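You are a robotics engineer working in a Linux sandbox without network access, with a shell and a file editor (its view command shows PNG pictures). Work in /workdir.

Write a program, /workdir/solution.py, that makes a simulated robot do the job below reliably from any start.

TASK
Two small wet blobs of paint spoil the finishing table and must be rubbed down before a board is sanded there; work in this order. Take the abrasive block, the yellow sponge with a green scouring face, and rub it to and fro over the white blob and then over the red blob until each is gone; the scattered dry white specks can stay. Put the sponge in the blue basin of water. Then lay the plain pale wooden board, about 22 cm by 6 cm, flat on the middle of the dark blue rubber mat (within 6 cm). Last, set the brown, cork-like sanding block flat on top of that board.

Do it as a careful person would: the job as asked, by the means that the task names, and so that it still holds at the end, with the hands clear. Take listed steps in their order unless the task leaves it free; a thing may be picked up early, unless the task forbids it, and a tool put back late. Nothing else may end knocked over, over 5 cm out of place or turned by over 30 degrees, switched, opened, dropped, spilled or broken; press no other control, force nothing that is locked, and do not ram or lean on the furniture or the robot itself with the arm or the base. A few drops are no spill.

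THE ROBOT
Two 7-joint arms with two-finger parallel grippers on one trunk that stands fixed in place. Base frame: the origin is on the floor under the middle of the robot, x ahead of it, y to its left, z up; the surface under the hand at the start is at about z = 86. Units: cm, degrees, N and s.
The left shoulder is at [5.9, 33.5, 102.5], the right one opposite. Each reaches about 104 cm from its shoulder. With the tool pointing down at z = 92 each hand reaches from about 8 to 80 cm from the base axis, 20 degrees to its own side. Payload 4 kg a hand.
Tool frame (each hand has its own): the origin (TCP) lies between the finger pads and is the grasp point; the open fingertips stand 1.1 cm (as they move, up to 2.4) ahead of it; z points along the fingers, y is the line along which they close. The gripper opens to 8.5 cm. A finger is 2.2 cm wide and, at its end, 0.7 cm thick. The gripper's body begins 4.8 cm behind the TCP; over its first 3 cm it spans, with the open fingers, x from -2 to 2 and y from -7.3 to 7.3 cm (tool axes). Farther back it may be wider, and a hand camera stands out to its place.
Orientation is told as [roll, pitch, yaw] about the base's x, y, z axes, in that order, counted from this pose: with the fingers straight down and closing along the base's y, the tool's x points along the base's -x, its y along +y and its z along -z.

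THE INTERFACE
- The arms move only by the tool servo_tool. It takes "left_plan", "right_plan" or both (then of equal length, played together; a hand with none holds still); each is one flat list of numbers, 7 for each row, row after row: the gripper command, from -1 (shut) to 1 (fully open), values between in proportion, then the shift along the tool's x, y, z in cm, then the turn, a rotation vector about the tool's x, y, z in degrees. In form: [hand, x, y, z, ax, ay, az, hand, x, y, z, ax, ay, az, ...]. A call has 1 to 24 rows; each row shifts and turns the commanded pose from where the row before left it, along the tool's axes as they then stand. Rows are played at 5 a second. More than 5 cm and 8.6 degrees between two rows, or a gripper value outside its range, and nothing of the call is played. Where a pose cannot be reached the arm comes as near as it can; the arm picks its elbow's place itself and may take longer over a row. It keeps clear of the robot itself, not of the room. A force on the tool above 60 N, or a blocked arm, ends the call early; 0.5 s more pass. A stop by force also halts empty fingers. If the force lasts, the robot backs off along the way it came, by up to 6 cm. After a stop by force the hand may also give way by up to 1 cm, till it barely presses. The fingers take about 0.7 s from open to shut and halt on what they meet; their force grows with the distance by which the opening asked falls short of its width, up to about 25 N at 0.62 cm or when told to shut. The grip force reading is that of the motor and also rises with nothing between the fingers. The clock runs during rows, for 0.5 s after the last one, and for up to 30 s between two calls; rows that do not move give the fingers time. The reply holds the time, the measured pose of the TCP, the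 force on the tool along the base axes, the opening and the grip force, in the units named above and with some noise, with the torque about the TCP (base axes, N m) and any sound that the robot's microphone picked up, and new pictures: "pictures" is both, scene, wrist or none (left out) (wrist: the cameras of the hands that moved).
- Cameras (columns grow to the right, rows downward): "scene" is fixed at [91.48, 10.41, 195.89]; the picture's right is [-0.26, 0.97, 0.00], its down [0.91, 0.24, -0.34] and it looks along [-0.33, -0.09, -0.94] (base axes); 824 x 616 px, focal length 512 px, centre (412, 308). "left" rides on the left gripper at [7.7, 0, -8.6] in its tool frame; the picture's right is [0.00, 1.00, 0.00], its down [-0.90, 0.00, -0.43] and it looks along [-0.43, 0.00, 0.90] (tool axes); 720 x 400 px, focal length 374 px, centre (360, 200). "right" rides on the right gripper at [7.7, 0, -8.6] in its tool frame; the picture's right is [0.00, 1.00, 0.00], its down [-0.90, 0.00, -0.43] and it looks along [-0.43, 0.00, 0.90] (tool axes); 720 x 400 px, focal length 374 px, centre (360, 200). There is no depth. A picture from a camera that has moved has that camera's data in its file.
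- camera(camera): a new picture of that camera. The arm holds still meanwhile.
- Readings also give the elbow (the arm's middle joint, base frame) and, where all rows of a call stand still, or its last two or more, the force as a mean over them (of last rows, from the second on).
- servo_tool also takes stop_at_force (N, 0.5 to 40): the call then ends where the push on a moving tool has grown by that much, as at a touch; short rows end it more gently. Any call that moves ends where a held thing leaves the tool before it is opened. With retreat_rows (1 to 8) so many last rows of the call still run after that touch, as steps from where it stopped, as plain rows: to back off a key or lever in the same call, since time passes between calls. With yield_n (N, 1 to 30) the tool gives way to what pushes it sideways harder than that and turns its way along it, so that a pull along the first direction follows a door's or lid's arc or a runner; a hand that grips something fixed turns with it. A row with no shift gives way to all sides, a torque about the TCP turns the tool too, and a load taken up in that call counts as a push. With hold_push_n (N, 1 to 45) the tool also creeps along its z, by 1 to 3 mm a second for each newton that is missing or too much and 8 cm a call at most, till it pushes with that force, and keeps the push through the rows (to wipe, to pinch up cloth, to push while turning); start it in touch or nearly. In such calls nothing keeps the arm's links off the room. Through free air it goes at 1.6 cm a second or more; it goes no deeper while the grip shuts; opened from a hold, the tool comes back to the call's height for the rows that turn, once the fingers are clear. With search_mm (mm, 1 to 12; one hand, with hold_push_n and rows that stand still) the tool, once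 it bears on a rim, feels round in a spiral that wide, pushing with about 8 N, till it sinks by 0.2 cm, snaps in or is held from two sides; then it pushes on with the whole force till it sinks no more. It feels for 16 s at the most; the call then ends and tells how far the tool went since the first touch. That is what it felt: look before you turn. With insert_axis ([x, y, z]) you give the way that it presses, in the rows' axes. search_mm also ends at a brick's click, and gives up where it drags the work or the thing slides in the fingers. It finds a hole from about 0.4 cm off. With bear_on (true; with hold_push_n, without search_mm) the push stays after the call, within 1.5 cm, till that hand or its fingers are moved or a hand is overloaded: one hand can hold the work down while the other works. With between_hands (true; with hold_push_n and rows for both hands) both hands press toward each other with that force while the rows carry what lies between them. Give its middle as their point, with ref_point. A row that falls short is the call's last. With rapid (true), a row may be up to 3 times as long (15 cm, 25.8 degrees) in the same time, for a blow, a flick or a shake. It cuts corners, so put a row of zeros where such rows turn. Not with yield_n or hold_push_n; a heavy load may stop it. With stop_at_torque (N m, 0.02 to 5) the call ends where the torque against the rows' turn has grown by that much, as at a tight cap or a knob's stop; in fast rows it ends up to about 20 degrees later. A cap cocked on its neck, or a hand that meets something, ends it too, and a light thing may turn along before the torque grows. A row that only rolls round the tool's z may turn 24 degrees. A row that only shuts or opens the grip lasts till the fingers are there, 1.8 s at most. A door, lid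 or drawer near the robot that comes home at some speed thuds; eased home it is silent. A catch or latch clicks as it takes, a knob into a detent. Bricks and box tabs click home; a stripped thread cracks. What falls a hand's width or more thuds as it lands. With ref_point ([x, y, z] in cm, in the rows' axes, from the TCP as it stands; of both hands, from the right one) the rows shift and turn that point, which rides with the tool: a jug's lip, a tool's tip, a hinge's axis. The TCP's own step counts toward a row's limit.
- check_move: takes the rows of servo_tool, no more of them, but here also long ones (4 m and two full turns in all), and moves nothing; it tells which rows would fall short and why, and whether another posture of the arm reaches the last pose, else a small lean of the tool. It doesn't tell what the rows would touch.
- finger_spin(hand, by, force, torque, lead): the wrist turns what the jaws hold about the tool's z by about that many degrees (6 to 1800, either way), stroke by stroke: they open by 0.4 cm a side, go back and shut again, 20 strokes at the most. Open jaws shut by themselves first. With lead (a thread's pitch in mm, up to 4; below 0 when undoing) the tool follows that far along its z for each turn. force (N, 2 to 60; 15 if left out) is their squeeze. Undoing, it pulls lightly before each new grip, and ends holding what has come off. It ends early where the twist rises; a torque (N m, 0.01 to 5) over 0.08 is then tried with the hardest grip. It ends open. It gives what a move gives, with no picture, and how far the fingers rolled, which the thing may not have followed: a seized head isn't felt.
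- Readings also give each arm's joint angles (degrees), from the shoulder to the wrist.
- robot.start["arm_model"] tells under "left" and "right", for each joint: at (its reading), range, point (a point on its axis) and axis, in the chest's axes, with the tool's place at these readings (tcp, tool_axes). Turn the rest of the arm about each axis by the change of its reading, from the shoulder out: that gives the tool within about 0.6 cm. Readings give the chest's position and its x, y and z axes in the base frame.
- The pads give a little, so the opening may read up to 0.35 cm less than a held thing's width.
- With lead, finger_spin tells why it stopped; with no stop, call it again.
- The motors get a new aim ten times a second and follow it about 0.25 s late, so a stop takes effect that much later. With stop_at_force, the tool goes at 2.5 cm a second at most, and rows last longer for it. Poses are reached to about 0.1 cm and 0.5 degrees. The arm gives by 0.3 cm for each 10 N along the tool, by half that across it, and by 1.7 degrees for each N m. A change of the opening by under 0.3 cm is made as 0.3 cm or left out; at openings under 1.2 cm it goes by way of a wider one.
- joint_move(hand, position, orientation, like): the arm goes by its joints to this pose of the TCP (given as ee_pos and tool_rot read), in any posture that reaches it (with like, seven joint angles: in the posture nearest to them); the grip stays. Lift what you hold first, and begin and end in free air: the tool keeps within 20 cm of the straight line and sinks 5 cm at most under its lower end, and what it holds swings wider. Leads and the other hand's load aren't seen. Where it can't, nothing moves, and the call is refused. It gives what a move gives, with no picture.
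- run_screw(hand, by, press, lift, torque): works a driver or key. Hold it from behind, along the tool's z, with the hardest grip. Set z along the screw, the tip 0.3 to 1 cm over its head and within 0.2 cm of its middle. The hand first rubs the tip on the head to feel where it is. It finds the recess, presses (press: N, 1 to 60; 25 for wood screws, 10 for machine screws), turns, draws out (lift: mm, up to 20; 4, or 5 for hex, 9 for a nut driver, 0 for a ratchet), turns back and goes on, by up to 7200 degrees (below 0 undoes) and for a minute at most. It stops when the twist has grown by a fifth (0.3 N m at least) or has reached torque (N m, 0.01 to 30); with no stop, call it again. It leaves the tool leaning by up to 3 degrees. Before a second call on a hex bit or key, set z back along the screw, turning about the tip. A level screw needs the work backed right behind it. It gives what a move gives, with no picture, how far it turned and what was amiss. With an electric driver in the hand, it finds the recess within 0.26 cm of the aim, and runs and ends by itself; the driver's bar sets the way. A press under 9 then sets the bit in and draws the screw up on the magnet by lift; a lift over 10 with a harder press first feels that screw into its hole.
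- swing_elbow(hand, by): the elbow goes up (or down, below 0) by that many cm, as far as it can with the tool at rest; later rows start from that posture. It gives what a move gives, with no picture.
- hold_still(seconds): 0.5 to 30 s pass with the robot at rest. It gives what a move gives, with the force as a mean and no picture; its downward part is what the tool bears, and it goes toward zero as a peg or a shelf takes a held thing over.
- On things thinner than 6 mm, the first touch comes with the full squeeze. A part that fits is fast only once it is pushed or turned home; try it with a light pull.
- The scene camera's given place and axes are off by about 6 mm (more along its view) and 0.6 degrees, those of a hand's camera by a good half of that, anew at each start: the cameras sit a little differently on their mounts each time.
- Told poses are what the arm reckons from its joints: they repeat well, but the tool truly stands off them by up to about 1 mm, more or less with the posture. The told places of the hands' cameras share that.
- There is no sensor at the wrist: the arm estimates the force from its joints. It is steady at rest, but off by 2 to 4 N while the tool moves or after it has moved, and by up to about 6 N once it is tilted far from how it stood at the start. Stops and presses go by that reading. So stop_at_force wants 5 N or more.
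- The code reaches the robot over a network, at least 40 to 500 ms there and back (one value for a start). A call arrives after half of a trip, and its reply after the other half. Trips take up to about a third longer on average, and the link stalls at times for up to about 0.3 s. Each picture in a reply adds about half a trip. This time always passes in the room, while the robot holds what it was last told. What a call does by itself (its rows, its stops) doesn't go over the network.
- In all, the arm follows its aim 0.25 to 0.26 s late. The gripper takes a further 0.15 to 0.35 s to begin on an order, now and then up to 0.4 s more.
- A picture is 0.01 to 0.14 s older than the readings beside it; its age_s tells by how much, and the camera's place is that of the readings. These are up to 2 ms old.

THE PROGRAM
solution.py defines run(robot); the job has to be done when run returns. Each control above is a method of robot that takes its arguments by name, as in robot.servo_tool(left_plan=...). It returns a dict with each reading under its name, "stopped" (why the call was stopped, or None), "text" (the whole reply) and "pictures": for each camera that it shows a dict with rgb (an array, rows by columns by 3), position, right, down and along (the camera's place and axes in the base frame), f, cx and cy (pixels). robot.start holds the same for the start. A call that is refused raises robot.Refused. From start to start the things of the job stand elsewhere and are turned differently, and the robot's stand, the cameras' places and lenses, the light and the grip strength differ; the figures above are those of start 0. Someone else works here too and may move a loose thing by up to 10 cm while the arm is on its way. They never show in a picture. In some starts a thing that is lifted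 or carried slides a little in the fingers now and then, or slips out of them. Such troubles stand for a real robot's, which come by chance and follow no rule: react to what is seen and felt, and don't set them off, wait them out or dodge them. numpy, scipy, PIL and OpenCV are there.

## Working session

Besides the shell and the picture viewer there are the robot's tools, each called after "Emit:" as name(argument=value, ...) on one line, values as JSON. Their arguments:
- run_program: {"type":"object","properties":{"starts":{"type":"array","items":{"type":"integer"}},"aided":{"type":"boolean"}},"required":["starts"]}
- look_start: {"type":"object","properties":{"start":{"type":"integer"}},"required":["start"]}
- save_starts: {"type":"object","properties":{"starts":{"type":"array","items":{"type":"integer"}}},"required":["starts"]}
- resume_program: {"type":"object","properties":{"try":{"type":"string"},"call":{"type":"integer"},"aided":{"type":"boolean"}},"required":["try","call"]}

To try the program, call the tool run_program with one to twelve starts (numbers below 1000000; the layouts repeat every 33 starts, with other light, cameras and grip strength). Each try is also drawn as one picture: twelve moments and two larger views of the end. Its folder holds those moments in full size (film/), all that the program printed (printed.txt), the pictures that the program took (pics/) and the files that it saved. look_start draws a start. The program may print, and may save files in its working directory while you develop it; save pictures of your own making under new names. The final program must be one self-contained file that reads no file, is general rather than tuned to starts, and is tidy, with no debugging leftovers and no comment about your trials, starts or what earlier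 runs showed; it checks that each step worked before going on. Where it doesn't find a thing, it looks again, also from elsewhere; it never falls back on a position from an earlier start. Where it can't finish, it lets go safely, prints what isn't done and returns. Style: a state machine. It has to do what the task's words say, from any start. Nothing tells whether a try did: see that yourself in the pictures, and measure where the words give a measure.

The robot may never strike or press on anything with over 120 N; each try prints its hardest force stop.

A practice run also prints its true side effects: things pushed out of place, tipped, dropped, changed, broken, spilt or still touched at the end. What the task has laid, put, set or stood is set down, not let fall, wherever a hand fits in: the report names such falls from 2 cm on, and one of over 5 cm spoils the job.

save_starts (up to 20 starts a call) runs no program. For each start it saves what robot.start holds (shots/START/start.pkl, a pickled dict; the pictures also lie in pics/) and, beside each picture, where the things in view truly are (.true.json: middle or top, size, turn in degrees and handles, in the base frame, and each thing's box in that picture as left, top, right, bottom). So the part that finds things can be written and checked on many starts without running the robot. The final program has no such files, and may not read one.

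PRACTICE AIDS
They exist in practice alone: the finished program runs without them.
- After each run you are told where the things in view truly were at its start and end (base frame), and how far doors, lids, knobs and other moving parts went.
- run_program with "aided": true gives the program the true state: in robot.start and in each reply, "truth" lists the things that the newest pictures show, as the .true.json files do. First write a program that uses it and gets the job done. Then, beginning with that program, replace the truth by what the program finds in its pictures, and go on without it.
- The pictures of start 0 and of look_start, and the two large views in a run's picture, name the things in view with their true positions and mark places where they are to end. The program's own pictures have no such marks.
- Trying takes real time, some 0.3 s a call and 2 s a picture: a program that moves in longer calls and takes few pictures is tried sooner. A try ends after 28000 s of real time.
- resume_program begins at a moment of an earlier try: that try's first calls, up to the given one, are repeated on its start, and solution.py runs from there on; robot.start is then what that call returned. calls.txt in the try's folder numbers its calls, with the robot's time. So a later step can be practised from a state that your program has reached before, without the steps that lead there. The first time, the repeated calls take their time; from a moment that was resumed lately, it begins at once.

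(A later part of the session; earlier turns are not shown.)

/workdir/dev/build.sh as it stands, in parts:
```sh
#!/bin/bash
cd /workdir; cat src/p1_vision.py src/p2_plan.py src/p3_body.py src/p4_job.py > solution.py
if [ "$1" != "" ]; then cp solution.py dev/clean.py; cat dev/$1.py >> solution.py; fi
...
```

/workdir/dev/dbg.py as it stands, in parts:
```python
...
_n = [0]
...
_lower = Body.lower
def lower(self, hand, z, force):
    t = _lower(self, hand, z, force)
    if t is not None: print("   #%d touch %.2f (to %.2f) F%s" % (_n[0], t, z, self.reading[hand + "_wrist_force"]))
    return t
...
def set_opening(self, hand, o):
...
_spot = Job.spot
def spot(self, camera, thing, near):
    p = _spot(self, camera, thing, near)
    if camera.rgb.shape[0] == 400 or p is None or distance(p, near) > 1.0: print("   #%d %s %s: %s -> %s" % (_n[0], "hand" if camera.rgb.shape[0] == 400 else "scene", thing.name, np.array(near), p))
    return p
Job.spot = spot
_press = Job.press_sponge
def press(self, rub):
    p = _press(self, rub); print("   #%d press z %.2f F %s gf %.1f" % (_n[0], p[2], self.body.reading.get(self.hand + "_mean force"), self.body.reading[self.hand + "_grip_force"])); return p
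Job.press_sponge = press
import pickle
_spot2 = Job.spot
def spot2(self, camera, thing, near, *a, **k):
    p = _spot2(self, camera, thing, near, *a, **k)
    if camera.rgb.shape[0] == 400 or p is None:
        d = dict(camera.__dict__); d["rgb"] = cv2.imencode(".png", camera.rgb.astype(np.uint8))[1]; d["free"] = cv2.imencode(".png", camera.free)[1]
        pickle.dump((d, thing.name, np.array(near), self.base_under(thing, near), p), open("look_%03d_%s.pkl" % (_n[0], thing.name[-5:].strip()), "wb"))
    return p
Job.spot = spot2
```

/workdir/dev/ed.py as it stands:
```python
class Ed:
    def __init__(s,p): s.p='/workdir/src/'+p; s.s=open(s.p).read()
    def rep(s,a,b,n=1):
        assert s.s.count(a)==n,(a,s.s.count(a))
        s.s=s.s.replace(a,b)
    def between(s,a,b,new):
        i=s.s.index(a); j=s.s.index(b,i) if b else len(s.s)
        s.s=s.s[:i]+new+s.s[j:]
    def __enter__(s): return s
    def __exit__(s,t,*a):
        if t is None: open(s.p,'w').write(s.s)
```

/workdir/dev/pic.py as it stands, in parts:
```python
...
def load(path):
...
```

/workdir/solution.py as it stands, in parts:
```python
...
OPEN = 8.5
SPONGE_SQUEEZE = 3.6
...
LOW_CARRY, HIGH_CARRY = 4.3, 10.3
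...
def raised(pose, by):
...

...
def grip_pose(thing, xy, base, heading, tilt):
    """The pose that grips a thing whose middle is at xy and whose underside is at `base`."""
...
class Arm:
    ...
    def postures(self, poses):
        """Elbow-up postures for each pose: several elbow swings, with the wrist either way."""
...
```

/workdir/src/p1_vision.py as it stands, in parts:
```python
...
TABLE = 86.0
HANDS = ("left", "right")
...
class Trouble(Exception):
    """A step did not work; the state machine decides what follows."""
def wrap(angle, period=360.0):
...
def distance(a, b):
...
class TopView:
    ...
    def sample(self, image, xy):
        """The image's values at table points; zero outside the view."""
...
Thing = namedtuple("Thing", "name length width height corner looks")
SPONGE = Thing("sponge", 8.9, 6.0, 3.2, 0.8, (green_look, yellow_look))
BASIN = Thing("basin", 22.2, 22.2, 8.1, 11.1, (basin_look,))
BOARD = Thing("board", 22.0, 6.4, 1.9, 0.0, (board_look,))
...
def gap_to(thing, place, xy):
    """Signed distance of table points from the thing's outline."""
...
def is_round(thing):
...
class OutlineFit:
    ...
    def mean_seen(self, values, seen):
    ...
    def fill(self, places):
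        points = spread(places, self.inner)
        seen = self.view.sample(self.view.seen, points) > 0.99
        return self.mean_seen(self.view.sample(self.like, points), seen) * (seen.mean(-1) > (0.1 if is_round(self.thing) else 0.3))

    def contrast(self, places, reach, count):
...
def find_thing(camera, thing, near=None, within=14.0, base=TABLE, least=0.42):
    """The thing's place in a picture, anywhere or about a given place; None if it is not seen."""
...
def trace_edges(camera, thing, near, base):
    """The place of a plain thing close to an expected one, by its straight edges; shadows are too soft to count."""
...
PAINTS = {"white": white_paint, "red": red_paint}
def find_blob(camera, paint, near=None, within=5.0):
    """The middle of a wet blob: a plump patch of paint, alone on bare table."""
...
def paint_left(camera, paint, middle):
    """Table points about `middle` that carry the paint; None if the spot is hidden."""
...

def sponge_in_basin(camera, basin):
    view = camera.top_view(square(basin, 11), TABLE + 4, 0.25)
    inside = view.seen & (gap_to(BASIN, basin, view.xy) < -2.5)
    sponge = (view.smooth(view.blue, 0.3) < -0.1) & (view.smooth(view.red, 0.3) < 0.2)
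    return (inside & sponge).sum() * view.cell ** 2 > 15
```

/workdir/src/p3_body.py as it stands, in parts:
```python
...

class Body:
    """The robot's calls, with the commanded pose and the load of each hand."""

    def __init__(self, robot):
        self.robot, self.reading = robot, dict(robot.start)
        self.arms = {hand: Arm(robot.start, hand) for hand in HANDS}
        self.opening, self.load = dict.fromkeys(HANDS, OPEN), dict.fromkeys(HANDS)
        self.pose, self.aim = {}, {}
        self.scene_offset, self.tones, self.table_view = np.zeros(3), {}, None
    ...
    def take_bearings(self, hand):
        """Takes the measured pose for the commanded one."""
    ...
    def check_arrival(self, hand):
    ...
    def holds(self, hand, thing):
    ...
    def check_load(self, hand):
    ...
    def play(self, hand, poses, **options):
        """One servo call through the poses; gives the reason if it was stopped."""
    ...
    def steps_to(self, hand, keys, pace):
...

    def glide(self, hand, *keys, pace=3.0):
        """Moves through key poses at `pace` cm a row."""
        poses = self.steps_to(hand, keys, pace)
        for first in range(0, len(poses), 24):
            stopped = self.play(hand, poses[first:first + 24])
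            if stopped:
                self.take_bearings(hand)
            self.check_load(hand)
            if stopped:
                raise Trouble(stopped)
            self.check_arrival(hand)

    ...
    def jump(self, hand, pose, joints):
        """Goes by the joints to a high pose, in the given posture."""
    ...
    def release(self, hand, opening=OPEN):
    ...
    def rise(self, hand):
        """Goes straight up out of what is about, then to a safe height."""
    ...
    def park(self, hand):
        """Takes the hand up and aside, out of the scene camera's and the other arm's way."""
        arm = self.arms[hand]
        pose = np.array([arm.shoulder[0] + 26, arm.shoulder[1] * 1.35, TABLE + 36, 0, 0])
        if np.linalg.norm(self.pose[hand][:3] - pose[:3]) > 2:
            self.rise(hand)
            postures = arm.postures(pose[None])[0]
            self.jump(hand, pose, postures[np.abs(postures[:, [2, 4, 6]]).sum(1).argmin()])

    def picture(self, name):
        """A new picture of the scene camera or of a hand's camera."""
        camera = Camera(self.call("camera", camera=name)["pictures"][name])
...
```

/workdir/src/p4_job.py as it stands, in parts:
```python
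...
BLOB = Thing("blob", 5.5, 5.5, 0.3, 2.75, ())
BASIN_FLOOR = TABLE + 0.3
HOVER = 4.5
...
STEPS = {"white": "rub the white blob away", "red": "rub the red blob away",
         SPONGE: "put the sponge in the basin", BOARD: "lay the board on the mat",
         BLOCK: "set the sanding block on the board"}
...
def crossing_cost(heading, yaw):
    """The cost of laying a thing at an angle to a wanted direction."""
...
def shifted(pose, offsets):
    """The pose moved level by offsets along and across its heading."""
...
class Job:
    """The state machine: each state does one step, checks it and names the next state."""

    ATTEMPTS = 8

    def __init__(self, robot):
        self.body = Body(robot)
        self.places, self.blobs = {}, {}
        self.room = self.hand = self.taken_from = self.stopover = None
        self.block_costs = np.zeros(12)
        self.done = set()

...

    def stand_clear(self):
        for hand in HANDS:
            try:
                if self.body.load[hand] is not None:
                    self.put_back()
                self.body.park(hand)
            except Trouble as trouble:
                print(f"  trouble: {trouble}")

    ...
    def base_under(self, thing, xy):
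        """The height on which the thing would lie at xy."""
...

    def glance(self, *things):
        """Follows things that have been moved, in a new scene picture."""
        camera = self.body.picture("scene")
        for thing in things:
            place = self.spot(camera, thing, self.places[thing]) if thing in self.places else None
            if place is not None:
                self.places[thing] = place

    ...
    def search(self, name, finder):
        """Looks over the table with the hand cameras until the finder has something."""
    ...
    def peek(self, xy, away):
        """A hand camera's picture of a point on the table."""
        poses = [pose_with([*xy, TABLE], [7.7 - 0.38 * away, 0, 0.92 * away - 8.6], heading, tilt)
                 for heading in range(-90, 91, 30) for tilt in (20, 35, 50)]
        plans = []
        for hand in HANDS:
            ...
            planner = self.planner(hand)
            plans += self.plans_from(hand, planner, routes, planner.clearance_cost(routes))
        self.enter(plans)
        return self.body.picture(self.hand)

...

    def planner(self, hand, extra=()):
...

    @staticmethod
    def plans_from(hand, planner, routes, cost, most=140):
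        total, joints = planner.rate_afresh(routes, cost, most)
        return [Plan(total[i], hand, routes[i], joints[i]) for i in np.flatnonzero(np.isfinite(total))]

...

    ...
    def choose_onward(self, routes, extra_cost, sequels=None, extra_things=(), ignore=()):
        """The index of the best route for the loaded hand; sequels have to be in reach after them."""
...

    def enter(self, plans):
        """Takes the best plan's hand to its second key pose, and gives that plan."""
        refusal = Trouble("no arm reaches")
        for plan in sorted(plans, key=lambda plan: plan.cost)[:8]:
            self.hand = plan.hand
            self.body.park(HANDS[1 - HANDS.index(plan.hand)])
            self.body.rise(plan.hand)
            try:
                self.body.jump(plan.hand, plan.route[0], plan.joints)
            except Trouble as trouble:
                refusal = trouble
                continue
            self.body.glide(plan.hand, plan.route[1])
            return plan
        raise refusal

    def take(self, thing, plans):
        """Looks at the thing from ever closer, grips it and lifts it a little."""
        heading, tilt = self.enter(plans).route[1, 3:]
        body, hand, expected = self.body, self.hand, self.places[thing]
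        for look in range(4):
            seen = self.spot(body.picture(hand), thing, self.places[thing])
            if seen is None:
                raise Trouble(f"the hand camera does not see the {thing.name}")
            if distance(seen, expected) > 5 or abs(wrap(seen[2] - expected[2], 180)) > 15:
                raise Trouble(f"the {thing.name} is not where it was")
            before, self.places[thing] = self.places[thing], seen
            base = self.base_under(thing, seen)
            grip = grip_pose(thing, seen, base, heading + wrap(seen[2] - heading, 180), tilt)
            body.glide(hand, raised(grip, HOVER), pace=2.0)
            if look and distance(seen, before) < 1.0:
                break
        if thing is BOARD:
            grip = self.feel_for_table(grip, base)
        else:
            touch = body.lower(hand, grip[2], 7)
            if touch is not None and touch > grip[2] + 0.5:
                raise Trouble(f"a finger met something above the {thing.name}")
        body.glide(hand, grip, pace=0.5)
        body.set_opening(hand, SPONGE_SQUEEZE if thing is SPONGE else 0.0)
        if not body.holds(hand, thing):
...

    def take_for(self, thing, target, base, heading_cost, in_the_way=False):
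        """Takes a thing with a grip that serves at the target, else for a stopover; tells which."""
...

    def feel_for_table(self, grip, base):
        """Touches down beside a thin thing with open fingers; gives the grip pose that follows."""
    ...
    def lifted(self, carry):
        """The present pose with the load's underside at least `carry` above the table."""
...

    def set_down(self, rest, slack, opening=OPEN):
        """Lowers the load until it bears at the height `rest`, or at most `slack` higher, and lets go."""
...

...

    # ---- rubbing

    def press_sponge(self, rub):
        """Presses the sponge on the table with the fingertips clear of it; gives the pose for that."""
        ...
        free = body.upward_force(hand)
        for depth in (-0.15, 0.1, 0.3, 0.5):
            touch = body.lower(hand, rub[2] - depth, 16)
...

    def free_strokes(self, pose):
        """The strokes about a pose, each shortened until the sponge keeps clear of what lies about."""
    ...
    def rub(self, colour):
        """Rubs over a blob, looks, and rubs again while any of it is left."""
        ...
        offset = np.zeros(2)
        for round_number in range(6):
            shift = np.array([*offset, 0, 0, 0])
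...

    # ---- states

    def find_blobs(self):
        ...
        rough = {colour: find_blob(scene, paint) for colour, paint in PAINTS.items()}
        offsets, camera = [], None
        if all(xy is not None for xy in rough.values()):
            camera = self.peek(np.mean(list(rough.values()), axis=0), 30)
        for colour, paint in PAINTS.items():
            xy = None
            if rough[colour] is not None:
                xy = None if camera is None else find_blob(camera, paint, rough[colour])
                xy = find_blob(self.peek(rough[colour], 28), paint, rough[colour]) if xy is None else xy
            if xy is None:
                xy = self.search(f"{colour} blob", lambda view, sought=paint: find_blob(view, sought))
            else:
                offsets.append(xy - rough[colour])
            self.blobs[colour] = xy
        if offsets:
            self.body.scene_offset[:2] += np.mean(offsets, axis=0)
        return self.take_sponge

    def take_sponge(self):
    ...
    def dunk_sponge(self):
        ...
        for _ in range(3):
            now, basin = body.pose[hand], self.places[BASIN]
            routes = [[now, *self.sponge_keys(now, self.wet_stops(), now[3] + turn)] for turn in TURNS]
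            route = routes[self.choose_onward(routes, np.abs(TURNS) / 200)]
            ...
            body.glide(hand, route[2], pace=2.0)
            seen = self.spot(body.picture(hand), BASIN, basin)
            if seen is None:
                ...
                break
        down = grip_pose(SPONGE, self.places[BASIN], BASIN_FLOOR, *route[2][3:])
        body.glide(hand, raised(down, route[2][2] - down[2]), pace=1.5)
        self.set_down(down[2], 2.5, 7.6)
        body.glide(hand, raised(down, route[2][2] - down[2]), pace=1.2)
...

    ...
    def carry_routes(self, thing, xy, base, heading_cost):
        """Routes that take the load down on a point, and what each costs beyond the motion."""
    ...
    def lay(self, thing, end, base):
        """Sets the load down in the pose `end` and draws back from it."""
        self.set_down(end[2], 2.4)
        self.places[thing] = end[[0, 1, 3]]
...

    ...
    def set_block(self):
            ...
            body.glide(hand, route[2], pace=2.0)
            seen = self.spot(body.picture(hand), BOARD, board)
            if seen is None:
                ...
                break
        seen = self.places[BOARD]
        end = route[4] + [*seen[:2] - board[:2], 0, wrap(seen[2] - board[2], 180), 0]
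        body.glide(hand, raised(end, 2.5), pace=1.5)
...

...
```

```bash
cd /workdir && cat > dev/e1.py <<'E'
import sys; sys.path.insert(0,'dev')
from ed import Ed
with Ed('p3_body.py') as e:
    e.rep('''class Body:''','''class Blocked(Trouble):
    """The arm has met something."""


class Body:''')
    e.between('    def glide(','    def lower(','''    def glide(self, hand, *keys, pace=3.0, **options):
        """Moves through key poses at `pace` cm a row."""
        poses = self.steps_to(hand, keys, pace)
        for first in range(0, len(poses), 24):
            stopped = self.play(hand, poses[first:first + 24], **options)
            if stopped:
                self.take_bearings(hand)
            self.check_load(hand)
            if stopped:
                raise Blocked(stopped)
            self.check_arrival(hand)

    def feel_toward(self, hand, pose):
        """Moves to a pose slowly enough to stop at a light touch."""
        self.glide(hand, pose, pace=1.0, stop_at_force=15)

''')
    e.rep('''            self.jump(hand, pose, postures[np.abs(postures[:, [2, 4, 6]]).sum(1).argmin()])
''','''            self.jump(hand, pose, postures[np.abs(postures[:, [2, 4, 6]]).sum(1).argmin()])
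        if self.opening[hand] < OPEN and self.load[hand] is None:
            self.release(hand)
''')
with Ed('p4_job.py') as e:
    e.rep('BASIN_FLOOR = TABLE + 0.3','BASIN_FLOOR = TABLE + 0.7')
    e.between('    ATTEMPTS = 8','    def stand_clear','''    ATTEMPTS = 10

    def __init__(self, robot):
        self.body = Body(robot)
        self.places, self.blobs, self.specks = {}, {}, {}
        self.room = self.hand = self.taken_from = self.stopover = None
        self.block_costs = np.zeros(12)
        self.done, self.misses, self.shunned = set(), Counter(), []

    def run(self):
        state, visits = self.find_blobs, Counter()
        try:
            while state is not None and visits[state] < self.ATTEMPTS:
                print(f"{self.body.reading['t']:.0f} s: {state.__name__}")
                visits[state] += 1
                try:
                    state = state()
                except Trouble as trouble:
                    print(f"  trouble: {trouble}")
                    state = self.recover(state, visits[state])
        finally:
            self.stand_clear()
            left = [text for step, text in STEPS.items() if step not in self.done]
            print("Not done: " + "; ".join(left) if left else "The job is done.")

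    def recover(self, state, visits):
        """After a failed step: tries it again with the load, or else frees the hand and goes a step back."""
        body, hand = self.body, self.hand
        step_back = {self.rub_white: self.take_sponge, self.rub_red: self.take_sponge,
                     self.dunk_sponge: self.check_sponge, self.lay_board: self.check_board,
                     self.set_block: self.check_board, self.stop_over: self.check_board}
        try:
            if hand is not None and body.load[hand] is None:
                body.release(hand)
            elif hand is not None and state in step_back and visits % 2:
                body.glide(hand, self.lifted(LOW_CARRY), pace=1.5)
                return state
            elif hand is not None:
                self.put_back()
        except Trouble as trouble:
            print(f"  trouble: {trouble}")
            if body.load[hand] is not None:
                return state if state in step_back else None
        return step_back.get(state, state)

''')
    e.between('    def spot(','    def glance(','''    def spot(self, camera, thing, near):
        """The thing's place in a picture: where it is expected if it fits there, else round about."""
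        base = self.base_under(thing, near)
        if thing is BOARD and camera.is_close:
            return trace_edges(camera, thing, near, base)
        place = find_thing(camera, thing, near, 2.5, base, 0.55)
        return find_thing(camera, thing, near, 14.0, base) if place is None else place

    def look_at(self, thing):
        """Follows a thing with the hand's camera, or else the scene camera; gives how far it has moved."""
        for name in (self.hand, "scene"):
            before, seen = self.places[thing], self.spot(self.body.picture(name), thing, self.places[thing])
            if seen is not None:
                self.places[thing] = seen
                return distance(seen, before)
        self.misses[thing] += 1
        if self.misses[thing] <= 2:
            raise Trouble(f"the {thing.name} is not to be seen where it was")
        return 0.0

''')
    e.rep('''    @staticmethod
    def plans_from(hand, planner, routes, cost, most=140):
''','''    def plans_from(self, hand, planner, routes, cost, most=140):
        """The routes that an arm can follow, with a surcharge on approaches that have failed before."""
        for wrist, surcharge in self.shunned:
            cost = cost + surcharge * (np.linalg.norm(planner.arm.wrist(routes[:, 1]) - wrist, axis=1) < 7)
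''')
    e.between('    def enter(','    def take_for(','''    def enter(self, plans):
        """Takes the best plan's hand to its first key pose, and gives its second."""
        refusal = Trouble("no arm reaches")
        for plan in sorted(plans, key=lambda plan: plan.cost)[:8]:
            self.hand = plan.hand
            self.body.park(HANDS[1 - HANDS.index(plan.hand)])
            self.body.rise(plan.hand)
            try:
                self.body.jump(plan.hand, plan.route[0], plan.joints)
                return plan.route[1]
            except Trouble as trouble:
                refusal = trouble
        raise refusal

    def take(self, thing, plans):
        """Grips the thing and lifts it a little."""
        look = self.enter(plans)
        body, hand = self.body, self.hand
        try:
            grip = self.approach(thing, look)
            body.set_opening(hand, SPONGE_SQUEEZE if thing is SPONGE else 0.0)
            if not body.holds(hand, thing):
                raise Trouble(f"the fingers did not close on the {thing.name}")
        except Trouble as trouble:
            self.shunned.append((body.arms[hand].wrist(look), 10.0 if isinstance(trouble, Blocked) else 1.0))
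            raise
        body.load[hand], self.taken_from = thing, grip[[0, 1, 3]]
        body.glide(hand, self.lifted(LOW_CARRY), pace=1.0)

    def approach(self, thing, look):
        """Looks at the thing from ever closer and brings the open fingers round it; gives that pose."""
        body, hand, expected = self.body, self.hand, self.places[thing]
        body.feel_toward(hand, look)
        for count in range(4):
            moved, seen = self.look_at(thing), self.places[thing]
            if distance(seen, expected) > 5 or abs(wrap(seen[2] - expected[2], 180)) > 15:
                raise Trouble(f"the {thing.name} has been moved")
            base = self.base_under(thing, seen)
            grip = grip_pose(thing, seen, base, look[3] + wrap(seen[2] - look[3], 180), look[4])
            body.feel_toward(hand, raised(grip, HOVER))
            if count and moved < 1.0:
                break
        if thing is BOARD:
            grip = self.feel_for_table(grip, base)
        else:
            touch = body.lower(hand, grip[2], 7)
            if touch is not None and touch > grip[2] + 0.5:
                raise Trouble(f"a finger met something above the {thing.name}")
        body.glide(hand, grip, pace=0.5)
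        return grip

''')
    e.rep('''        self.enter(plans)
        return self.body.picture(self.hand)''','''        look = self.enter(plans)
        self.body.feel_toward(self.hand, look)
        return self.body.picture(self.hand)''')
    e.between('    def set_down(','    # ---- rubbing','''    def set_down(self, rest, opening=OPEN):
        """Lowers the load until it bears, at the height `rest` or somewhat higher if it has slid, and lets go."""
        body, hand = self.body, self.hand
        thing = body.load[hand]
        touch = body.lower(hand, rest - 0.9, 6)
        if touch is not None and touch > rest + 0.6:
            touch = body.lower(hand, rest - 0.1, 11) or rest
        if touch is None and thing is not SPONGE:
            raise Trouble(f"nothing bears the {thing.name}")
        if touch is not None and touch > rest + 2.4:
            raise Trouble(f"the {thing.name} met something on the way down")
        self.let_go(opening)

    def let_go(self, opening=OPEN):
        self.body.release(self.hand, opening)
        self.body.glide(self.hand, raised(self.body.pose[self.hand], HOVER), pace=1.2)

    def put_back(self):
        """Sets the load down where it was taken from, or where it is if there is no way back."""
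        body, hand, place = self.body, self.hand, self.taken_from
        thing = body.load[hand]
        routes, extra = self.carry_routes(thing, place, self.base_under(thing, place),
                                          lambda heading: crossing_cost(heading, place[2]))
        try:
            body.glide(hand, *routes[self.choose_onward(routes, extra)][1:3], pace=1.5)
        except Lost:
            raise
        except Trouble as trouble:
            print(f"  trouble: {trouble}")
        pose = body.pose[hand]
        body.lower(hand, grip_pose(thing, pose, TABLE, *pose[3:])[2] - 0.6, 7)
        self.let_go()

''')
    e.rep('for depth in (-0.15, 0.1, 0.3, 0.5):','for depth in (-0.15, 0.1, 0.3, 0.45):')
    e.between('        for round_number in range(6):','    # ---- states','''        for round_number in range(5):
            shift = np.array([*offset, 0, 0, 0])
            body.glide(hand, over + shift, pace=2.0)
            pressed = self.press_sponge(down + shift)
            body.glide(hand, *shifted(pressed, np.tile(self.free_strokes(pressed), (2, 1))), pace=1.6)
            body.glide(hand, over + shift, pace=1.5)
            body.glide(hand, look, pace=2.0)
            left = self.wet_paint(colour, down[3])
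            if round_number and not len(left):
                break
            offset = np.median(left, axis=0) - middle if len(left) else np.zeros(2)
            offset *= min(1.0, 3.5 / max(np.hypot(*offset), 1e-6))
        if len(left) > 30:
            raise Trouble(f"some {colour} paint is still there")
        del self.blobs[colour]
        self.done.add(colour)

    def wet_paint(self, colour, heading):
        """The points in the sponge's track that show the paint, other than dry specks and things."""
        middle = self.blobs[colour]
        points = paint_left(self.body.picture(self.hand), PAINTS[colour], middle)
        if points is None:
            raise Trouble(f"the place of the {colour} blob is hidden")
        keep = gap_to(TRACK, [*middle, heading], points) < 0
        keep &= np.linalg.norm(points[:, None] - self.specks[colour][::5], axis=-1).min(1, initial=np.inf) > 0.9
        for thing, place in self.places.items():
            if thing is not SPONGE:
                keep &= gap_to(thing, place, points) > 2 + thing.height
        return points[keep]

''')
    e.rep('''BASIN_FLOOR =''','''TRACK = Thing("track", 21.0, 11.0, 0.0, 2.0, ())
BASIN_FLOOR =''')
    e.between('        offsets, camera = [], None','        if offsets:','''        offsets, camera = [], None
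        if all(xy is not None for xy in rough.values()):
            camera = self.peek(np.mean(list(rough.values()), axis=0), 30)
        for colour, paint in PAINTS.items():
            near = rough[colour]
            if near is None:
                near = self.search(f"{colour} blob", lambda view, sought=paint: find_blob(view, sought))
            xy = None if camera is None else find_blob(camera, paint, near)
            if xy is None:
                camera = self.peek(near, 28)
                xy = find_blob(camera, paint, near)
            if xy is None:
                raise Trouble(f"the {colour} blob is not to be seen from close by")
            if rough[colour] is not None:
                offsets.append(xy - near)
            self.blobs[colour], self.specks[colour] = xy, dry_specks(camera, paint, xy)
''')
    e.between('''            seen = self.spot(body.picture(hand), BASIN, basin)''','''        down = grip_pose(SPONGE, self.places[BASIN]''','''            if self.look_at(BASIN) < 2.0:
                break
''')
    e.rep("now, basin = body.pose[hand], self.places[BASIN]\n","now = body.pose[hand]\n")
    e.rep('self.set_down(down[2], 2.5, 7.6)','self.set_down(down[2], 7.6)')
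    e.rep('self.set_down(end[2], 2.4)','self.set_down(end[2])')
    e.between('''            seen = self.spot(body.picture(hand), BOARD, board)''','''        seen = self.places[BOARD]
        end = route[4]''','''            if self.look_at(BOARD) < 2.5:
                break
''')
with Ed('p1_vision.py') as e:
    e.rep('''def sponge_in_basin''','''def dry_specks(camera, paint, blob):
    """Table points that show the paint's colour well outside a blob that has not been rubbed yet."""
    points = paint_left(camera, paint, blob)
    return np.empty((0, 2)) if points is None else points[np.linalg.norm(points - blob, axis=1) > 4.5]


def sponge_in_basin''')
    e.rep('''        return self.mean_seen(self.view.sample(self.like, points), seen) * (seen.mean(-1) > (0.1 if is_round(self.thing) else 0.3))
''','''        enough = seen.mean(-1) > (0.1 if is_round(self.thing) else 0.3)
        return self.mean_seen(self.view.sample(self.like, points), seen) * enough
''')
E
python3 dev/e1.py
cat >> dev/dbg.py <<'E'
_wet = Job.wet_paint
def wet(self, colour, heading):
    p = _wet(self, colour, heading); print("   %s left %d" % (colour, len(p))); return p
Job.wet_paint = wet
E
python3 - <<'E'
s=open('/workdir/dev/dbg.py').read()
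# shorter prints
s=s.replace('''if camera.rgb.shape[0] == 400 or p is None or distance(p, near) > 1.0: print(''','''if p is None or distance(p, near) > 1.0: print(''')
s=s.replace('''p = _press(self, rub); print("   #%d press z %.2f F %s gf %.1f" % (_n[0], p[2], self.body.reading.get(self.hand + "_mean force"), self.body.reading[self.hand + "_grip_force"])); return p''','''p = _press(self, rub); _pz.append("%.2f/%.0f" % (p[2] - rub[2], self.body.reading[self.hand + "_wrist_force"][2])); return p''')
s=s.replace('_press = Job.press_sponge','_pz = []\n_press = Job.press_sponge')
s=s.replace('print("   %s left %d" % (colour, len(p)))','print("   press %s left %d" % (_pz[-1], len(p)))')
s=s.replace('''print("   #%d touch %.2f (to %.2f) F%s" % (_n[0], t, z, self.reading[hand + "_wrist_force"]))''','''print("   #%d touch %.2f (to %.2f)" % (_n[0], t, z))''')
open('/workdir/dev/dbg.py','w').write(s)
E
cat dev/build.sh; dev/build.sh dbg; python3 -m pyflakes solution.py 2>&1 | head; python3 -c "exec(open('solution.py').read())"
```

```text
#!/bin/bash
cd /workdir; cat src/p1_vision.py src/p2_plan.py src/p3_body.py src/p4_job.py > solution.py
if [ "$1" != "" ]; then cp solution.py dev/clean.py; cat dev/$1.py >> solution.py; fi
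python3 -m py_compile solution.py
python3.13: No module named pyflakes
```

```bash
cd /workdir && cat >> solution.py <<'E'
_run = run
def run(robot):
    b = Body(robot); b.set_opening("left", 3.6); p = b.pose["left"]
    b.glide("left", raised(p, 2)); print("empty", b.reading["left_opening"], b.reading["left_grip_force"]); b.glide("left", p); b.set_opening("left", OPEN)
    robot.start.update({k: v for k, v in b.reading.items() if k != "pictures"})
    _run(robot)
E
```

```text
(no output)
```

Emit:
run_program(starts=[28,2,14,4])

```text
start 28: the program ran to its end; ended at 366 s after 168 calls; force stops 0; side effects: none; picture: runs/013_start28/film.png
truly, at the start (base frame, cm): grout sponge middle [82.5, -20.6, 87.6]; water basin middle [64.2, -33.5, 90.0], turned -4.0 degrees; maple offcut middle [73.0, 17.0, 86.9], turned 0.0 degrees; sanding mat middle [38.2, 23.5, 86.2], turned 176.0 degrees; sanding block middle [90.9, -2.8, 87.5], turned -169.0 degrees; pull tray middle [35.0, -28.0, 88.0], turned 0.0 degrees; short brass bar pull middle [32.8, -26.5, 86.9], turned -3.0 degrees; short black bar pull middle [32.9, -31.4, 86.9], turned 1.0 degrees; short nickel bar pull middle [32.8, -36.0, 86.9], turned -1.0 degrees; leveling leg screw middle [35.0, -51.0, 91.1], turned to -360.0 degrees (shut -432.0, open 432.0); plinth frame middle [55.0, -57.0, 95.9], turned to -1.0 degrees (shut -1.0, open 1.0)
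truly, at the end (base frame, cm): grout sponge middle [63.5, -33.6, 88.0]; water basin middle [64.2, -33.5, 90.0], turned -4.0 degrees; maple offcut middle [38.0, 22.5, 87.3], turned 60.0 degrees; sanding mat middle [38.2, 23.5, 86.2], turned 176.0 degrees; sanding block middle [38.2, 22.3, 89.8], turned -120.0 degrees; spray bottle middle [30.0, 50.0, 99.5], turned 0.0 degrees; short nickel bar pull middle [32.8, -36.0, 86.9], turned -1.0 degrees; plinth frame middle [55.0, -57.0, 95.9], turned to -1.0 degrees (shut -1.0, open 1.0); short black bar pull middle [32.9, -31.4, 86.9], turned 1.0 degrees; pull tray middle [35.0, -28.0, 88.0], turned 0.0 degrees; short brass bar pull middle [32.8, -26.5, 86.9], turned -3.0 degrees; black countertop sample middle [40.1, 63.6, 87.0], turned 3.0 degrees
truly, parts that move: leveling leg screw turns from -432 (shut) to 432 (open) degrees: -360 at the start, -360 to -360 on the way, -360 at the end; plinth frame turns from -1 (shut) to 1 (open) degrees: -1 at the start, -1 to -1 on the way, -1 at the end; caulking gun trigger turns from 0 (shut) to 20 (open) degrees: -0 at the start, -0 to -0 on the way, -0 at the end
   #1 grip left op 3.60 f 0.0 at [ 36.4   9.6 118.7 180.   -0. ]
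empty 3.6 0.0
5 s: find_blobs
32 s: take_sponge
   #14 scene mat: [ 38.1  25.5 176.4] -> [ 38.1  22.6 176.5]
   #14 scene basin: [ 64.9 -30.8   4.1] -> [ 64.9 -33.6 -12.6]
   #14 scene board: [73.1 19.4  1.1] -> [ 73.   16.5 180.8]
   #14 scene sanding block: [90.9 -0.1 11.4] -> [90.9 -2.7 11.6]
   #14 scene sponge: [ 82.8 -17.8   3.9] -> [ 82.7 -20.7   3.8]
   #23 grip right op 3.85 f 9.2 at [ 82.4 -20.5  89.4   3.7  24. ]
61 s: rub_white
   press -0.10/5 left 0
   press -0.45/6 left 0
129 s: rub_red
   press 0.15/3 left 0
   press -0.30/4 left 0
207 s: dunk_sponge
   #97 STOP stopped in row 7 (right hand): the force on the tool changed by as much as was asked; the commanded pose now lies on the row's line, as far along as the tool got
   #97 touch 90.28 (to 89.23)
225 s: check_sponge
   #104 scene basin: [ 63.9 -33.5  24.6] -> [ 64.9 -33.6   5.8]
   #104 scene sponge: [ 82.9 -20.5   3.7] -> None
229 s: take_board
   #112 STOP stopped in row 18 (left hand): the force on the tool changed by as much as was asked; the commanded pose now lies on the row's line, as far along as the tool got
   #112 touch 87.36 (to 86.66)
   #114 grip left op 6.40 f 25.4 at [73.1 17.2 88.1  0.  15. ]
258 s: lay_board
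   #120 STOP stopped in row 14 (left hand): the force on the tool changed by as much as was asked; the commanded pose now lies on the row's line, as far along as the tool got
   #120 touch 88.47 (to 87.69)
271 s: check_board
280 s: take_block
   #136 grip right op 6.19 f 25.8 at [90.6 -2.7 88.5 10.8 48. ]
306 s: set_block
   #140 STOP stopped in row 4 (right hand): the held thing left the tool; the commanded pose is now the measured one
   #140 heard: thud
  trouble: the sanding block has left the hand
310 s: check_board
   #144 scene sanding block: [91.  -2.6 10.8] -> [86.3  0.  14.3]
316 s: take_block
   #154 grip right op 6.19 f 25.7 at [86.   0.4 88.6 13.2 40. ]
343 s: set_block
   #161 STOP stopped in row 8 (right hand): the force on the tool changed by as much as was asked; the commanded pose now lies on the row's line, as far along as the tool got
   #161 touch 91.55 (to 89.98)
360 s: check_block
The job is done.

start 2: the program ran to its end; ended at 335 s after 143 calls; force stops 0; side effects: none; picture: runs/013_start2/film.png
truly, at the start (base frame, cm): grout sponge middle [35.8, 18.7, 87.6]; water basin middle [66.0, 22.1, 90.0], turned -8.0 degrees; maple offcut middle [60.7, -19.8, 86.9], turned 88.0 degrees; sanding mat middle [90.0, -15.6, 86.2], turned 85.0 degrees; sanding block middle [30.2, 0.9, 87.5], turned -34.0 degrees; caulking gun trigger middle [37.5, -35.4, 87.8], turned to -0.0 degrees (shut 0.0, open 20.0); caulking gun middle [36.3, -41.2, 88.1], turned 10.0 degrees; tack cloth middle [31.8, 34.7, 86.3], its own corners [[39.0, 43.6, 86.4], [23.3, 41.9, 86.3], [24.8, 26.2, 86.3], [40.4, 27.9, 86.4]], 100% lying open
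truly, at the end (base frame, cm): grout sponge middle [65.8, 21.9, 88.0]; water basin middle [66.0, 22.1, 90.0], turned -8.0 degrees; maple offcut middle [89.8, -14.7, 87.3], turned 44.0 degrees; sanding mat middle [90.0, -15.6, 86.2], turned 85.0 degrees; sanding block middle [90.0, -14.5, 89.8], turned -136.0 degrees; caulking gun middle [36.3, -41.2, 88.1], turned 10.0 degrees; caulking gun trigger middle [37.5, -35.4, 87.8], turned to -0.0 degrees (shut 0.0, open 20.0); tack cloth middle [31.8, 34.7, 86.3], its own corners [[39.0, 43.6, 86.4], [23.3, 41.9, 86.3], [24.8, 26.2, 86.3], [40.4, 27.9, 86.4]], 100% lying open; nozzle cap middle [34.9, -64.9, 88.8], turned 10.0 degrees
truly, parts that move: caulking gun trigger turns from 0 (shut) to 20 (open) degrees: -0 at the start, -0 to -0 on the way, -0 at the end; plinth frame turns from -1 (shut) to 1 (open) degrees: -1 at the start, -1 to -1 on the way, -1 at the end
   #1 grip left op 3.64 f 0.1 at [ 34.9  14.1 117.9 179.9   0. ]
empty 3.64 0.0
4 s: find_blobs
31 s: take_sponge
   #14 scene mat: [ 90.5 -16.   85.6] -> [ 89.7 -14.9  85.5]
   #14 scene basin: [66.3 21.2  9.8] -> [65.4 22.4 -3.8]
   #14 scene board: [ 61.5 -20.6  89.2] -> [ 60.6 -19.5  89.2]
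   #14 scene sanding block: [ 30.8  -0.6 146.1] -> [ 29.8   0.6 146.9]
   #14 scene sponge: [36.3 17.5 -4.6] -> [35.4 18.6 -4.6]
   #23 grip left op 3.84 f 9.4 at [35.7 18.4 89.2 -5.2  0. ]
59 s: rub_white
   press 0.15/5 left 9
   press -0.30/6 left 0
138 s: rub_red
   press 0.15/4 left 0
   press 0.15/4 left 0
214 s: dunk_sponge
   #91 STOP stopped in row 7 (left hand): the force on the tool changed by as much as was asked; the commanded pose now lies on the row's line, as far along as the tool got
   #91 touch 90.10 (to 88.95)
233 s: check_sponge
   #98 scene sponge: [35.7 18.4 -5.2] -> None
240 s: take_board
   #106 STOP stopped in row 17 (right hand): the force on the tool changed by as much as was asked; the commanded pose now lies on the row's line, as far along as the tool got
   #106 touch 87.54 (to 86.88)
   #108 grip right op 6.40 f 34.4 at [ 60.9 -20.4  88.1  88.7  40. ]
268 s: lay_board
   #114 STOP stopped in row 13 (right hand): the force on the tool changed by as much as was asked; the commanded pose now lies on the row's line, as far along as the tool got
   #114 touch 89.12 (to 87.79)
282 s: check_board
   #120 scene board: [ 89.4 -15.1  43.7] -> [ 89.4 -14.1  44.8]
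287 s: take_block
   #130 grip right op 6.19 f 33.0 at [ 30.9   0.6  88.6 146.3  40. ]
313 s: set_block
   #137 STOP stopped in row 10 (right hand): the force on the tool changed by as much as was asked; the commanded pose now lies on the row's line, as far along as the tool got
   #137 touch 90.93 (to 89.98)
330 s: check_block
   #143 scene sanding block: [ 89.4 -15.1  43.7] -> [ 89.7 -13.8  44. ]
The job is done.

start 14: the program ran to its end; ended at 472 s after 190 calls; force stops 0; side effects: none; picture: runs/013_start14/film.png
truly, at the start (base frame, cm): grout sponge middle [36.6, 5.4, 87.6]; water basin middle [61.3, 28.0, 90.0], turned 154.0 degrees; maple offcut middle [71.4, -30.9, 86.9], turned -102.0 degrees; sanding mat middle [98.3, -12.1, 86.2], turned -95.0 degrees; sanding block middle [34.6, -13.0, 87.5], turned -136.0 degrees; caulking gun trigger middle [42.5, -40.4, 87.8], turned to -0.0 degrees (shut 0.0, open 20.0); caulking gun middle [41.3, -46.3, 88.1], turned 10.0 degrees; tack cloth middle [36.8, 29.6, 86.3], its own corners [[44.0, 38.5, 86.4], [28.4, 36.8, 86.3], [29.8, 21.2, 86.3], [45.4, 22.9, 86.4]], 100% lying open
truly, at the end (base frame, cm): grout sponge middle [62.0, 28.6, 88.0]; water basin middle [61.3, 28.0, 90.0], turned 154.0 degrees; maple offcut middle [98.6, -11.9, 87.3], turned -161.0 degrees; sanding mat middle [98.3, -12.1, 86.2], turned -95.0 degrees; sanding block middle [98.4, -11.2, 89.8], turned -161.0 degrees; caulking gun middle [41.3, -46.3, 88.1], turned 10.0 degrees; caulking gun trigger middle [42.5, -40.4, 87.8], turned to -0.0 degrees (shut 0.0, open 20.0); tack cloth middle [36.8, 29.6, 86.3], its own corners [[44.0, 38.5, 86.4], [28.4, 36.8, 86.3], [29.8, 21.2, 86.3], [45.4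, 22.9, 86.4]], 100% lying open; nozzle cap middle [39.9, -69.9, 88.8], turned 10.0 degrees
truly, parts that move: caulking gun trigger turns from 0 (shut) to 20 (open) degrees: -0 at the start, -0 to -0 on the way, -0 at the end; plinth frame turns from -1 (shut) to 1 (open) degrees: -1 at the start, -1 to -1 on the way, -1 at the end
scene basin: [62.2 27.6 -5.7] -> [60.9 28.3 -6.4]
   #14 scene board: [ 72.7 -31.5  77.7] -> [ 71.4 -30.7  77.7]
   #14 scene sanding block: [ 35.6 -13.8  43.7] -> [ 34.4 -13.1  43.5]
   #14 scene sponge: [ 37.5   4.8 140.1] -> [ 36.2   5.6 140.2]
   #23 grip left op 3.88 f 8.3 at [ 36.1   5.6  89.2 319.6   0. ]
61 s: rub_white
   press -0.10/5 left 0
   press -0.10/6 left 0
144 s: rub_red
   press -0.30/6 left 0
   press -0.45/6 left 0
234 s: dunk_sponge
   #101 STOP stopped in row 7 (left hand): the force on the tool changed by as much as was asked; the commanded pose now lies on the row's line, as far along as the tool got
   #101 touch 90.10 (to 88.95)
254 s: check_sponge
   #108 scene sponge: [ 36.1   5.6 139.6] -> None
260 s: take_board
   #116 STOP stopped in row 18 (right hand): the force on the tool changed by as much as was asked; the commanded pose now lies on the row's line, as far along as the tool got
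   #116 touch 87.33 (to 86.66)
   #118 grip right op 6.40 f 31.6 at [ 71.  -31.1  88.1  77.5  15. ]
296 s: stop_over
   #121 STOP stopped in row 13 (right hand): the held thing left the tool; the commanded pose is now the measured one
  trouble: the board has left the hand
304 s: check_board
   #125 scene board: [ 71.  -30.9  77.5] -> [ 68.  -19.6  18.4]
309 s: take_board
   #133 STOP stopped in row 17 (right hand): the force on the tool changed by as much as was asked; the commanded pose now lies on the row's line, as far along as the tool got
   #133 touch 87.52 (to 86.87)
   #135 grip right op 6.40 f 32.0 at [ 67.8 -19.6  88.   18.9  55. ]
345 s: lay_board
   #141 STOP stopped in row 14 (right hand): the force on the tool changed by as much as was asked; the commanded pose now lies on the row's line, as far along as the tool got
   #141 touch 88.79 (to 87.67)
360 s: check_board
367 s: take_block
   #157 grip right op 6.20 f 31.1 at [ 34.5 -12.7  88.5  43.7  15. ]
393 s: stop_over
   #161 STOP stopped in row 15 (right hand): the force on the tool changed by as much as was asked; the commanded pose now lies on the row's line, as far along as the tool got
   #161 touch 88.59 (to 87.59)
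407 s: check_board
412 s: take_block
   #177 grip right op 6.20 f 31.3 at [ 67.3 -11.8  88.4 359.4  55. ]
442 s: set_block
   #184 STOP stopped in row 10 (right hand): the force on the tool changed by as much as was asked; the commanded pose now lies on the row's line, as far along as the tool got
   #184 touch 91.24 (to 89.85)
458 s: check_block
The job is done.

start 4: the program ran to its end; ended at 380 s after 148 calls; force stops 0; side effects: none; picture: runs/013_start4/film.png
truly, at the start (base frame, cm): grout sponge middle [35.7, 13.6, 87.6]; water basin middle [59.1, 24.9, 90.0], turned -172.0 degrees; maple offcut middle [57.0, -22.0, 86.9], turned 180.0 degrees; sanding mat middle [90.0, -14.6, 86.2], turned 71.0 degrees; sanding block middle [29.6, -3.7, 87.5], turned 127.0 degrees; tack cloth middle [36.8, 29.6, 86.3], its own corners [[44.0, 38.5, 86.4], [28.4, 36.8, 86.3], [29.8, 21.2, 86.3], [45.4, 22.9, 86.4]], 100% lying open; caulking gun trigger middle [42.5, -40.4, 87.8], turned to -0.0 degrees (shut 0.0, open 20.0)
truly, at the end (base frame, cm): grout sponge middle [59.0, 25.3, 88.0]; water basin middle [59.1, 24.9, 90.0], turned -172.0 degrees; maple offcut middle [89.7, -14.5, 87.3], turned -165.0 degrees; sanding mat middle [90.0, -14.6, 86.2], turned 71.0 degrees; sanding block middle [90.1, -13.7, 89.8], turned 15.0 degrees; caulking gun middle [41.3, -46.3, 88.1], turned 10.0 degrees; caulking gun trigger middle [42.5, -40.4, 87.8], turned to -0.0 degrees (shut 0.0, open 20.0); tack cloth middle [36.8, 29.6, 86.3], its own corners [[44.0, 38.5, 86.4], [28.4, 36.8, 86.3], [29.8, 21.2, 86.3], [45.4, 22.9, 86.4]], 100% lying open; nozzle cap middle [39.9, -69.9, 88.8], turned 10.0 degrees
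truly, parts that move: caulking gun trigger turns from 0 (shut) to 20 (open) degrees: -0 at the start, -0 to -0 on the way, -0 at the end; plinth frame turns from -1 (shut) to 1 (open) degrees: -1 at the start, -1 to -1 on the way, -1 at the end; spray bottle trigger turns from 0 (shut) to 20 (open) degrees: -0 at the start, -0 to -0 on the way, -0 at the end
   #1 grip left op 3.60 f 0.0 at [  41.9   19.   113.2 -179.9    0.1]
empty 3.6 0.1
6 s: find_blobs
33 s: take_sponge
   #14 scene mat: [ 89.2 -15.1  70.6] -> [ 90.  -14.5  70.6]
   #14 scene basin: [58.7 24.8  4.1] -> [59.6 25.4  5.5]
   #14 scene board: [ 55.8 -22.3 179.7] -> [ 56.6 -21.7  -0.4]
   #14 scene sanding block: [ 28.   -3.6 127.2] -> [ 28.8  -3.  127.6]
   #14 scene sponge: [ 34.8  13.7 103.1] -> [ 35.7  14.3 103.1]
   #23 grip left op 3.82 f 9.0 at [ 35.6  13.7  89.2 282.9   0. ]
65 s: rub_white
   press 0.15/5 left 0
   press -0.10/7 left 0
151 s: rub_red
   press -0.10/5 left 0
   press -0.30/6 left 0
239 s: dunk_sponge
   #95 STOP stopped in row 7 (left hand): the force on the tool changed by as much as was asked; the commanded pose now lies on the row's line, as far along as the tool got
   #95 touch 90.08 (to 88.95)
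260 s: check_sponge
   #102 scene sponge: [ 35.6  13.7 102.9] -> None
266 s: take_board
   #110 STOP stopped in row 17 (right hand): the force on the tool changed by as much as was asked; the commanded pose now lies on the row's line, as far along as the tool got
   #110 touch 87.54 (to 86.88)
   #112 grip right op 6.41 f 22.9 at [ 57.  -21.7  88.1 359.9  40. ]
300 s: lay_board
   #118 STOP stopped in row 14 (right hand): the force on the tool changed by as much as was asked; the commanded pose now lies on the row's line, as far along as the tool got
   #118 touch 88.62 (to 87.79)
315 s: check_board
321 s: take_block
   #134 grip right op 6.19 f 23.0 at [ 29.3  -4.1  88.6 127.   40. ]
352 s: set_block
   #142 STOP stopped in row 10 (right hand): the force on the tool changed by as much as was asked; the commanded pose now lies on the row's line, as far along as the tool got
   #142 touch 90.88 (to 89.98)
374 s: check_block
The job is done.
```

View /workdir/runs/013_start14/film.png

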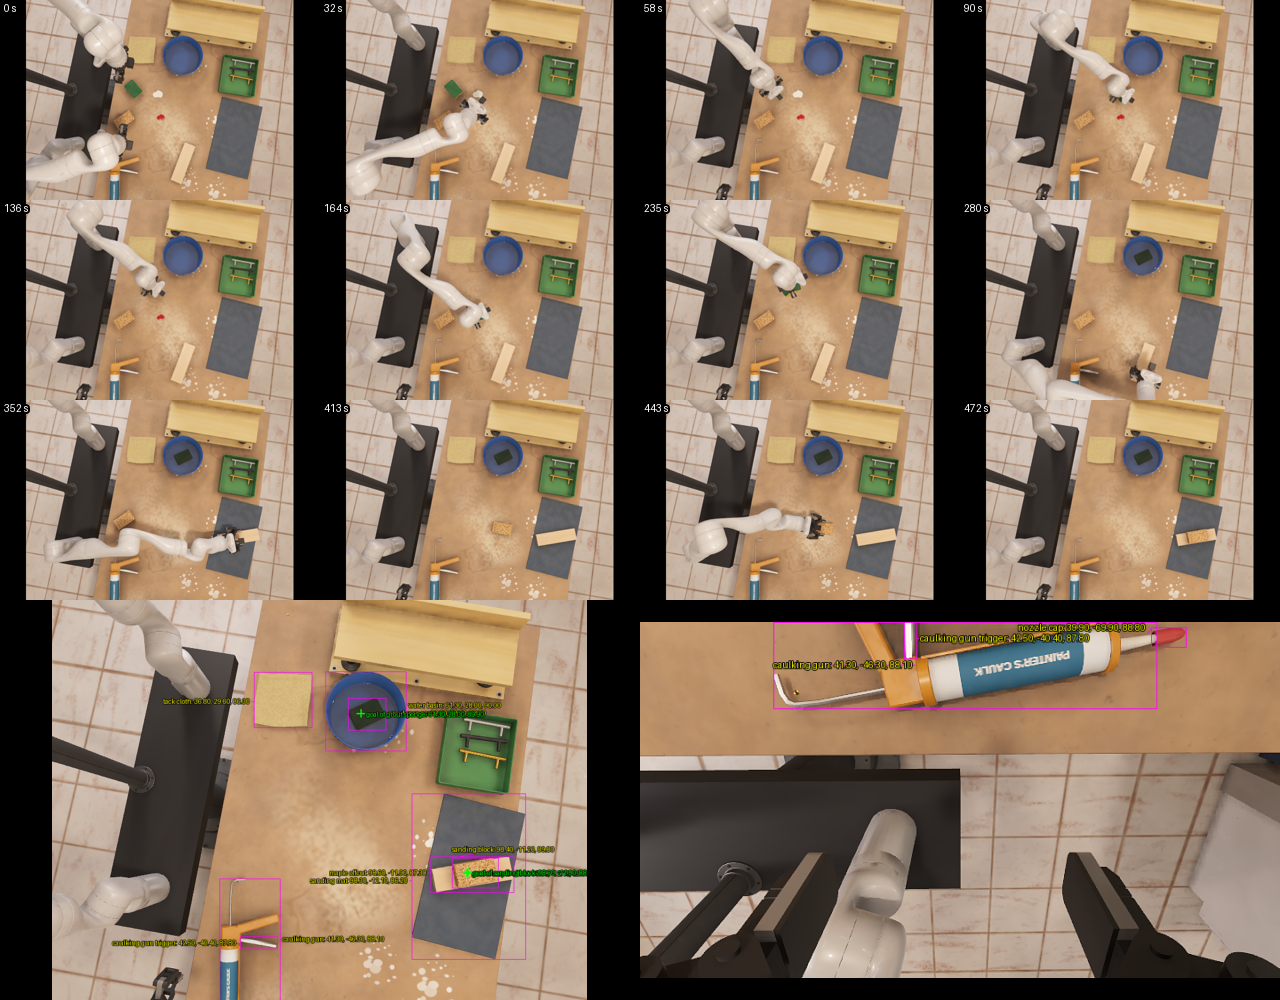

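```bash
cd /workdir && ls runs/013_start14 runs/013_start14/film && tail -12 solution.py && cat dev/dbg.py | head -12
```

```text
runs/013_start14:
calls.txt
film
film.png
look_017_ponge.pkl
look_019_ponge.pkl
look_098_basin.pkl
look_108_ponge.pkl
look_112_board.pkl
look_114_board.pkl
look_129_board.pkl
look_131_board.pkl
look_151_block.pkl
look_153_block.pkl
look_171_block.pkl
look_173_block.pkl
look_182_board.pkl
pics
printed.txt
solution.py

runs/013_start14/film:
00_0s.png
01_32s.png
02_58s.png
03_90s.png
04_136s.png
05_164s.png
06_235s.png
07_280s.png
08_352s.png
09_413s.png
10_443s.png
11_472s.png
    return p
Job.spot = spot2
_wet = Job.wet_paint
def wet(self, colour, heading):
    p = _wet(self, colour, heading); print("   press %s left %d" % (_pz[-1], len(p))); return p
Job.wet_paint = wet
_run = run
def run(robot):
    b = Body(robot); b.set_opening("left", 3.6); p = b.pose["left"]
    b.glide("left", raised(p, 2)); print("empty", b.reading["left_opening"], b.reading["left_grip_force"]); b.glide("left", p); b.set_opening("left", OPEN)
    robot.start.update({k: v for k, v in b.reading.items() if k != "pictures"})
    _run(robot)


np.set_printoptions(precision=1, suppress=True, linewidth=200)
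_call = Body.call
_n = [0]
def call(self, control, **arguments):
    r = _call(self, control, **arguments); _n[0] += 1
    if r.get("stopped") and "stop_at_force" not in arguments or r.get("stopped") and "touch" not in r["stopped"] and "push" not in r["stopped"]:
        print("   #%d STOP %s" % (_n[0], r["stopped"]))
    for line in r.get("text", "").splitlines():
        if "sound" in line.lower() or "heard" in line.lower(): print("   #%d %s" % (_n[0], line))
    return r
```

```bash
cd /workdir && python3 - <<'E'
s=open('dev/dbg.py').read()
s=s.replace('print(','_log(')
s=s.replace('''np.set_printoptions(precision=1, suppress=True, linewidth=200)
''','''np.set_printoptions(precision=1, suppress=True, linewidth=200)
import builtins
def _log(*a):
    with open("dbg.txt", "a") as f: builtins.print(*a, file=f)
def print(text):
    _log(text)
    if " s: " not in text: builtins.print(text)
''')
s=s.replace('''if r.get("stopped") and "stop_at_force" not in arguments or r.get("stopped") and "touch" not in r["stopped"] and "push" not in r["stopped"]:''','''if r.get("stopped") and "as was asked" not in r["stopped"]:''')
open('dev/dbg.py','w').write(s)
E
dev/build.sh dbg
```

```text
(no output)
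```

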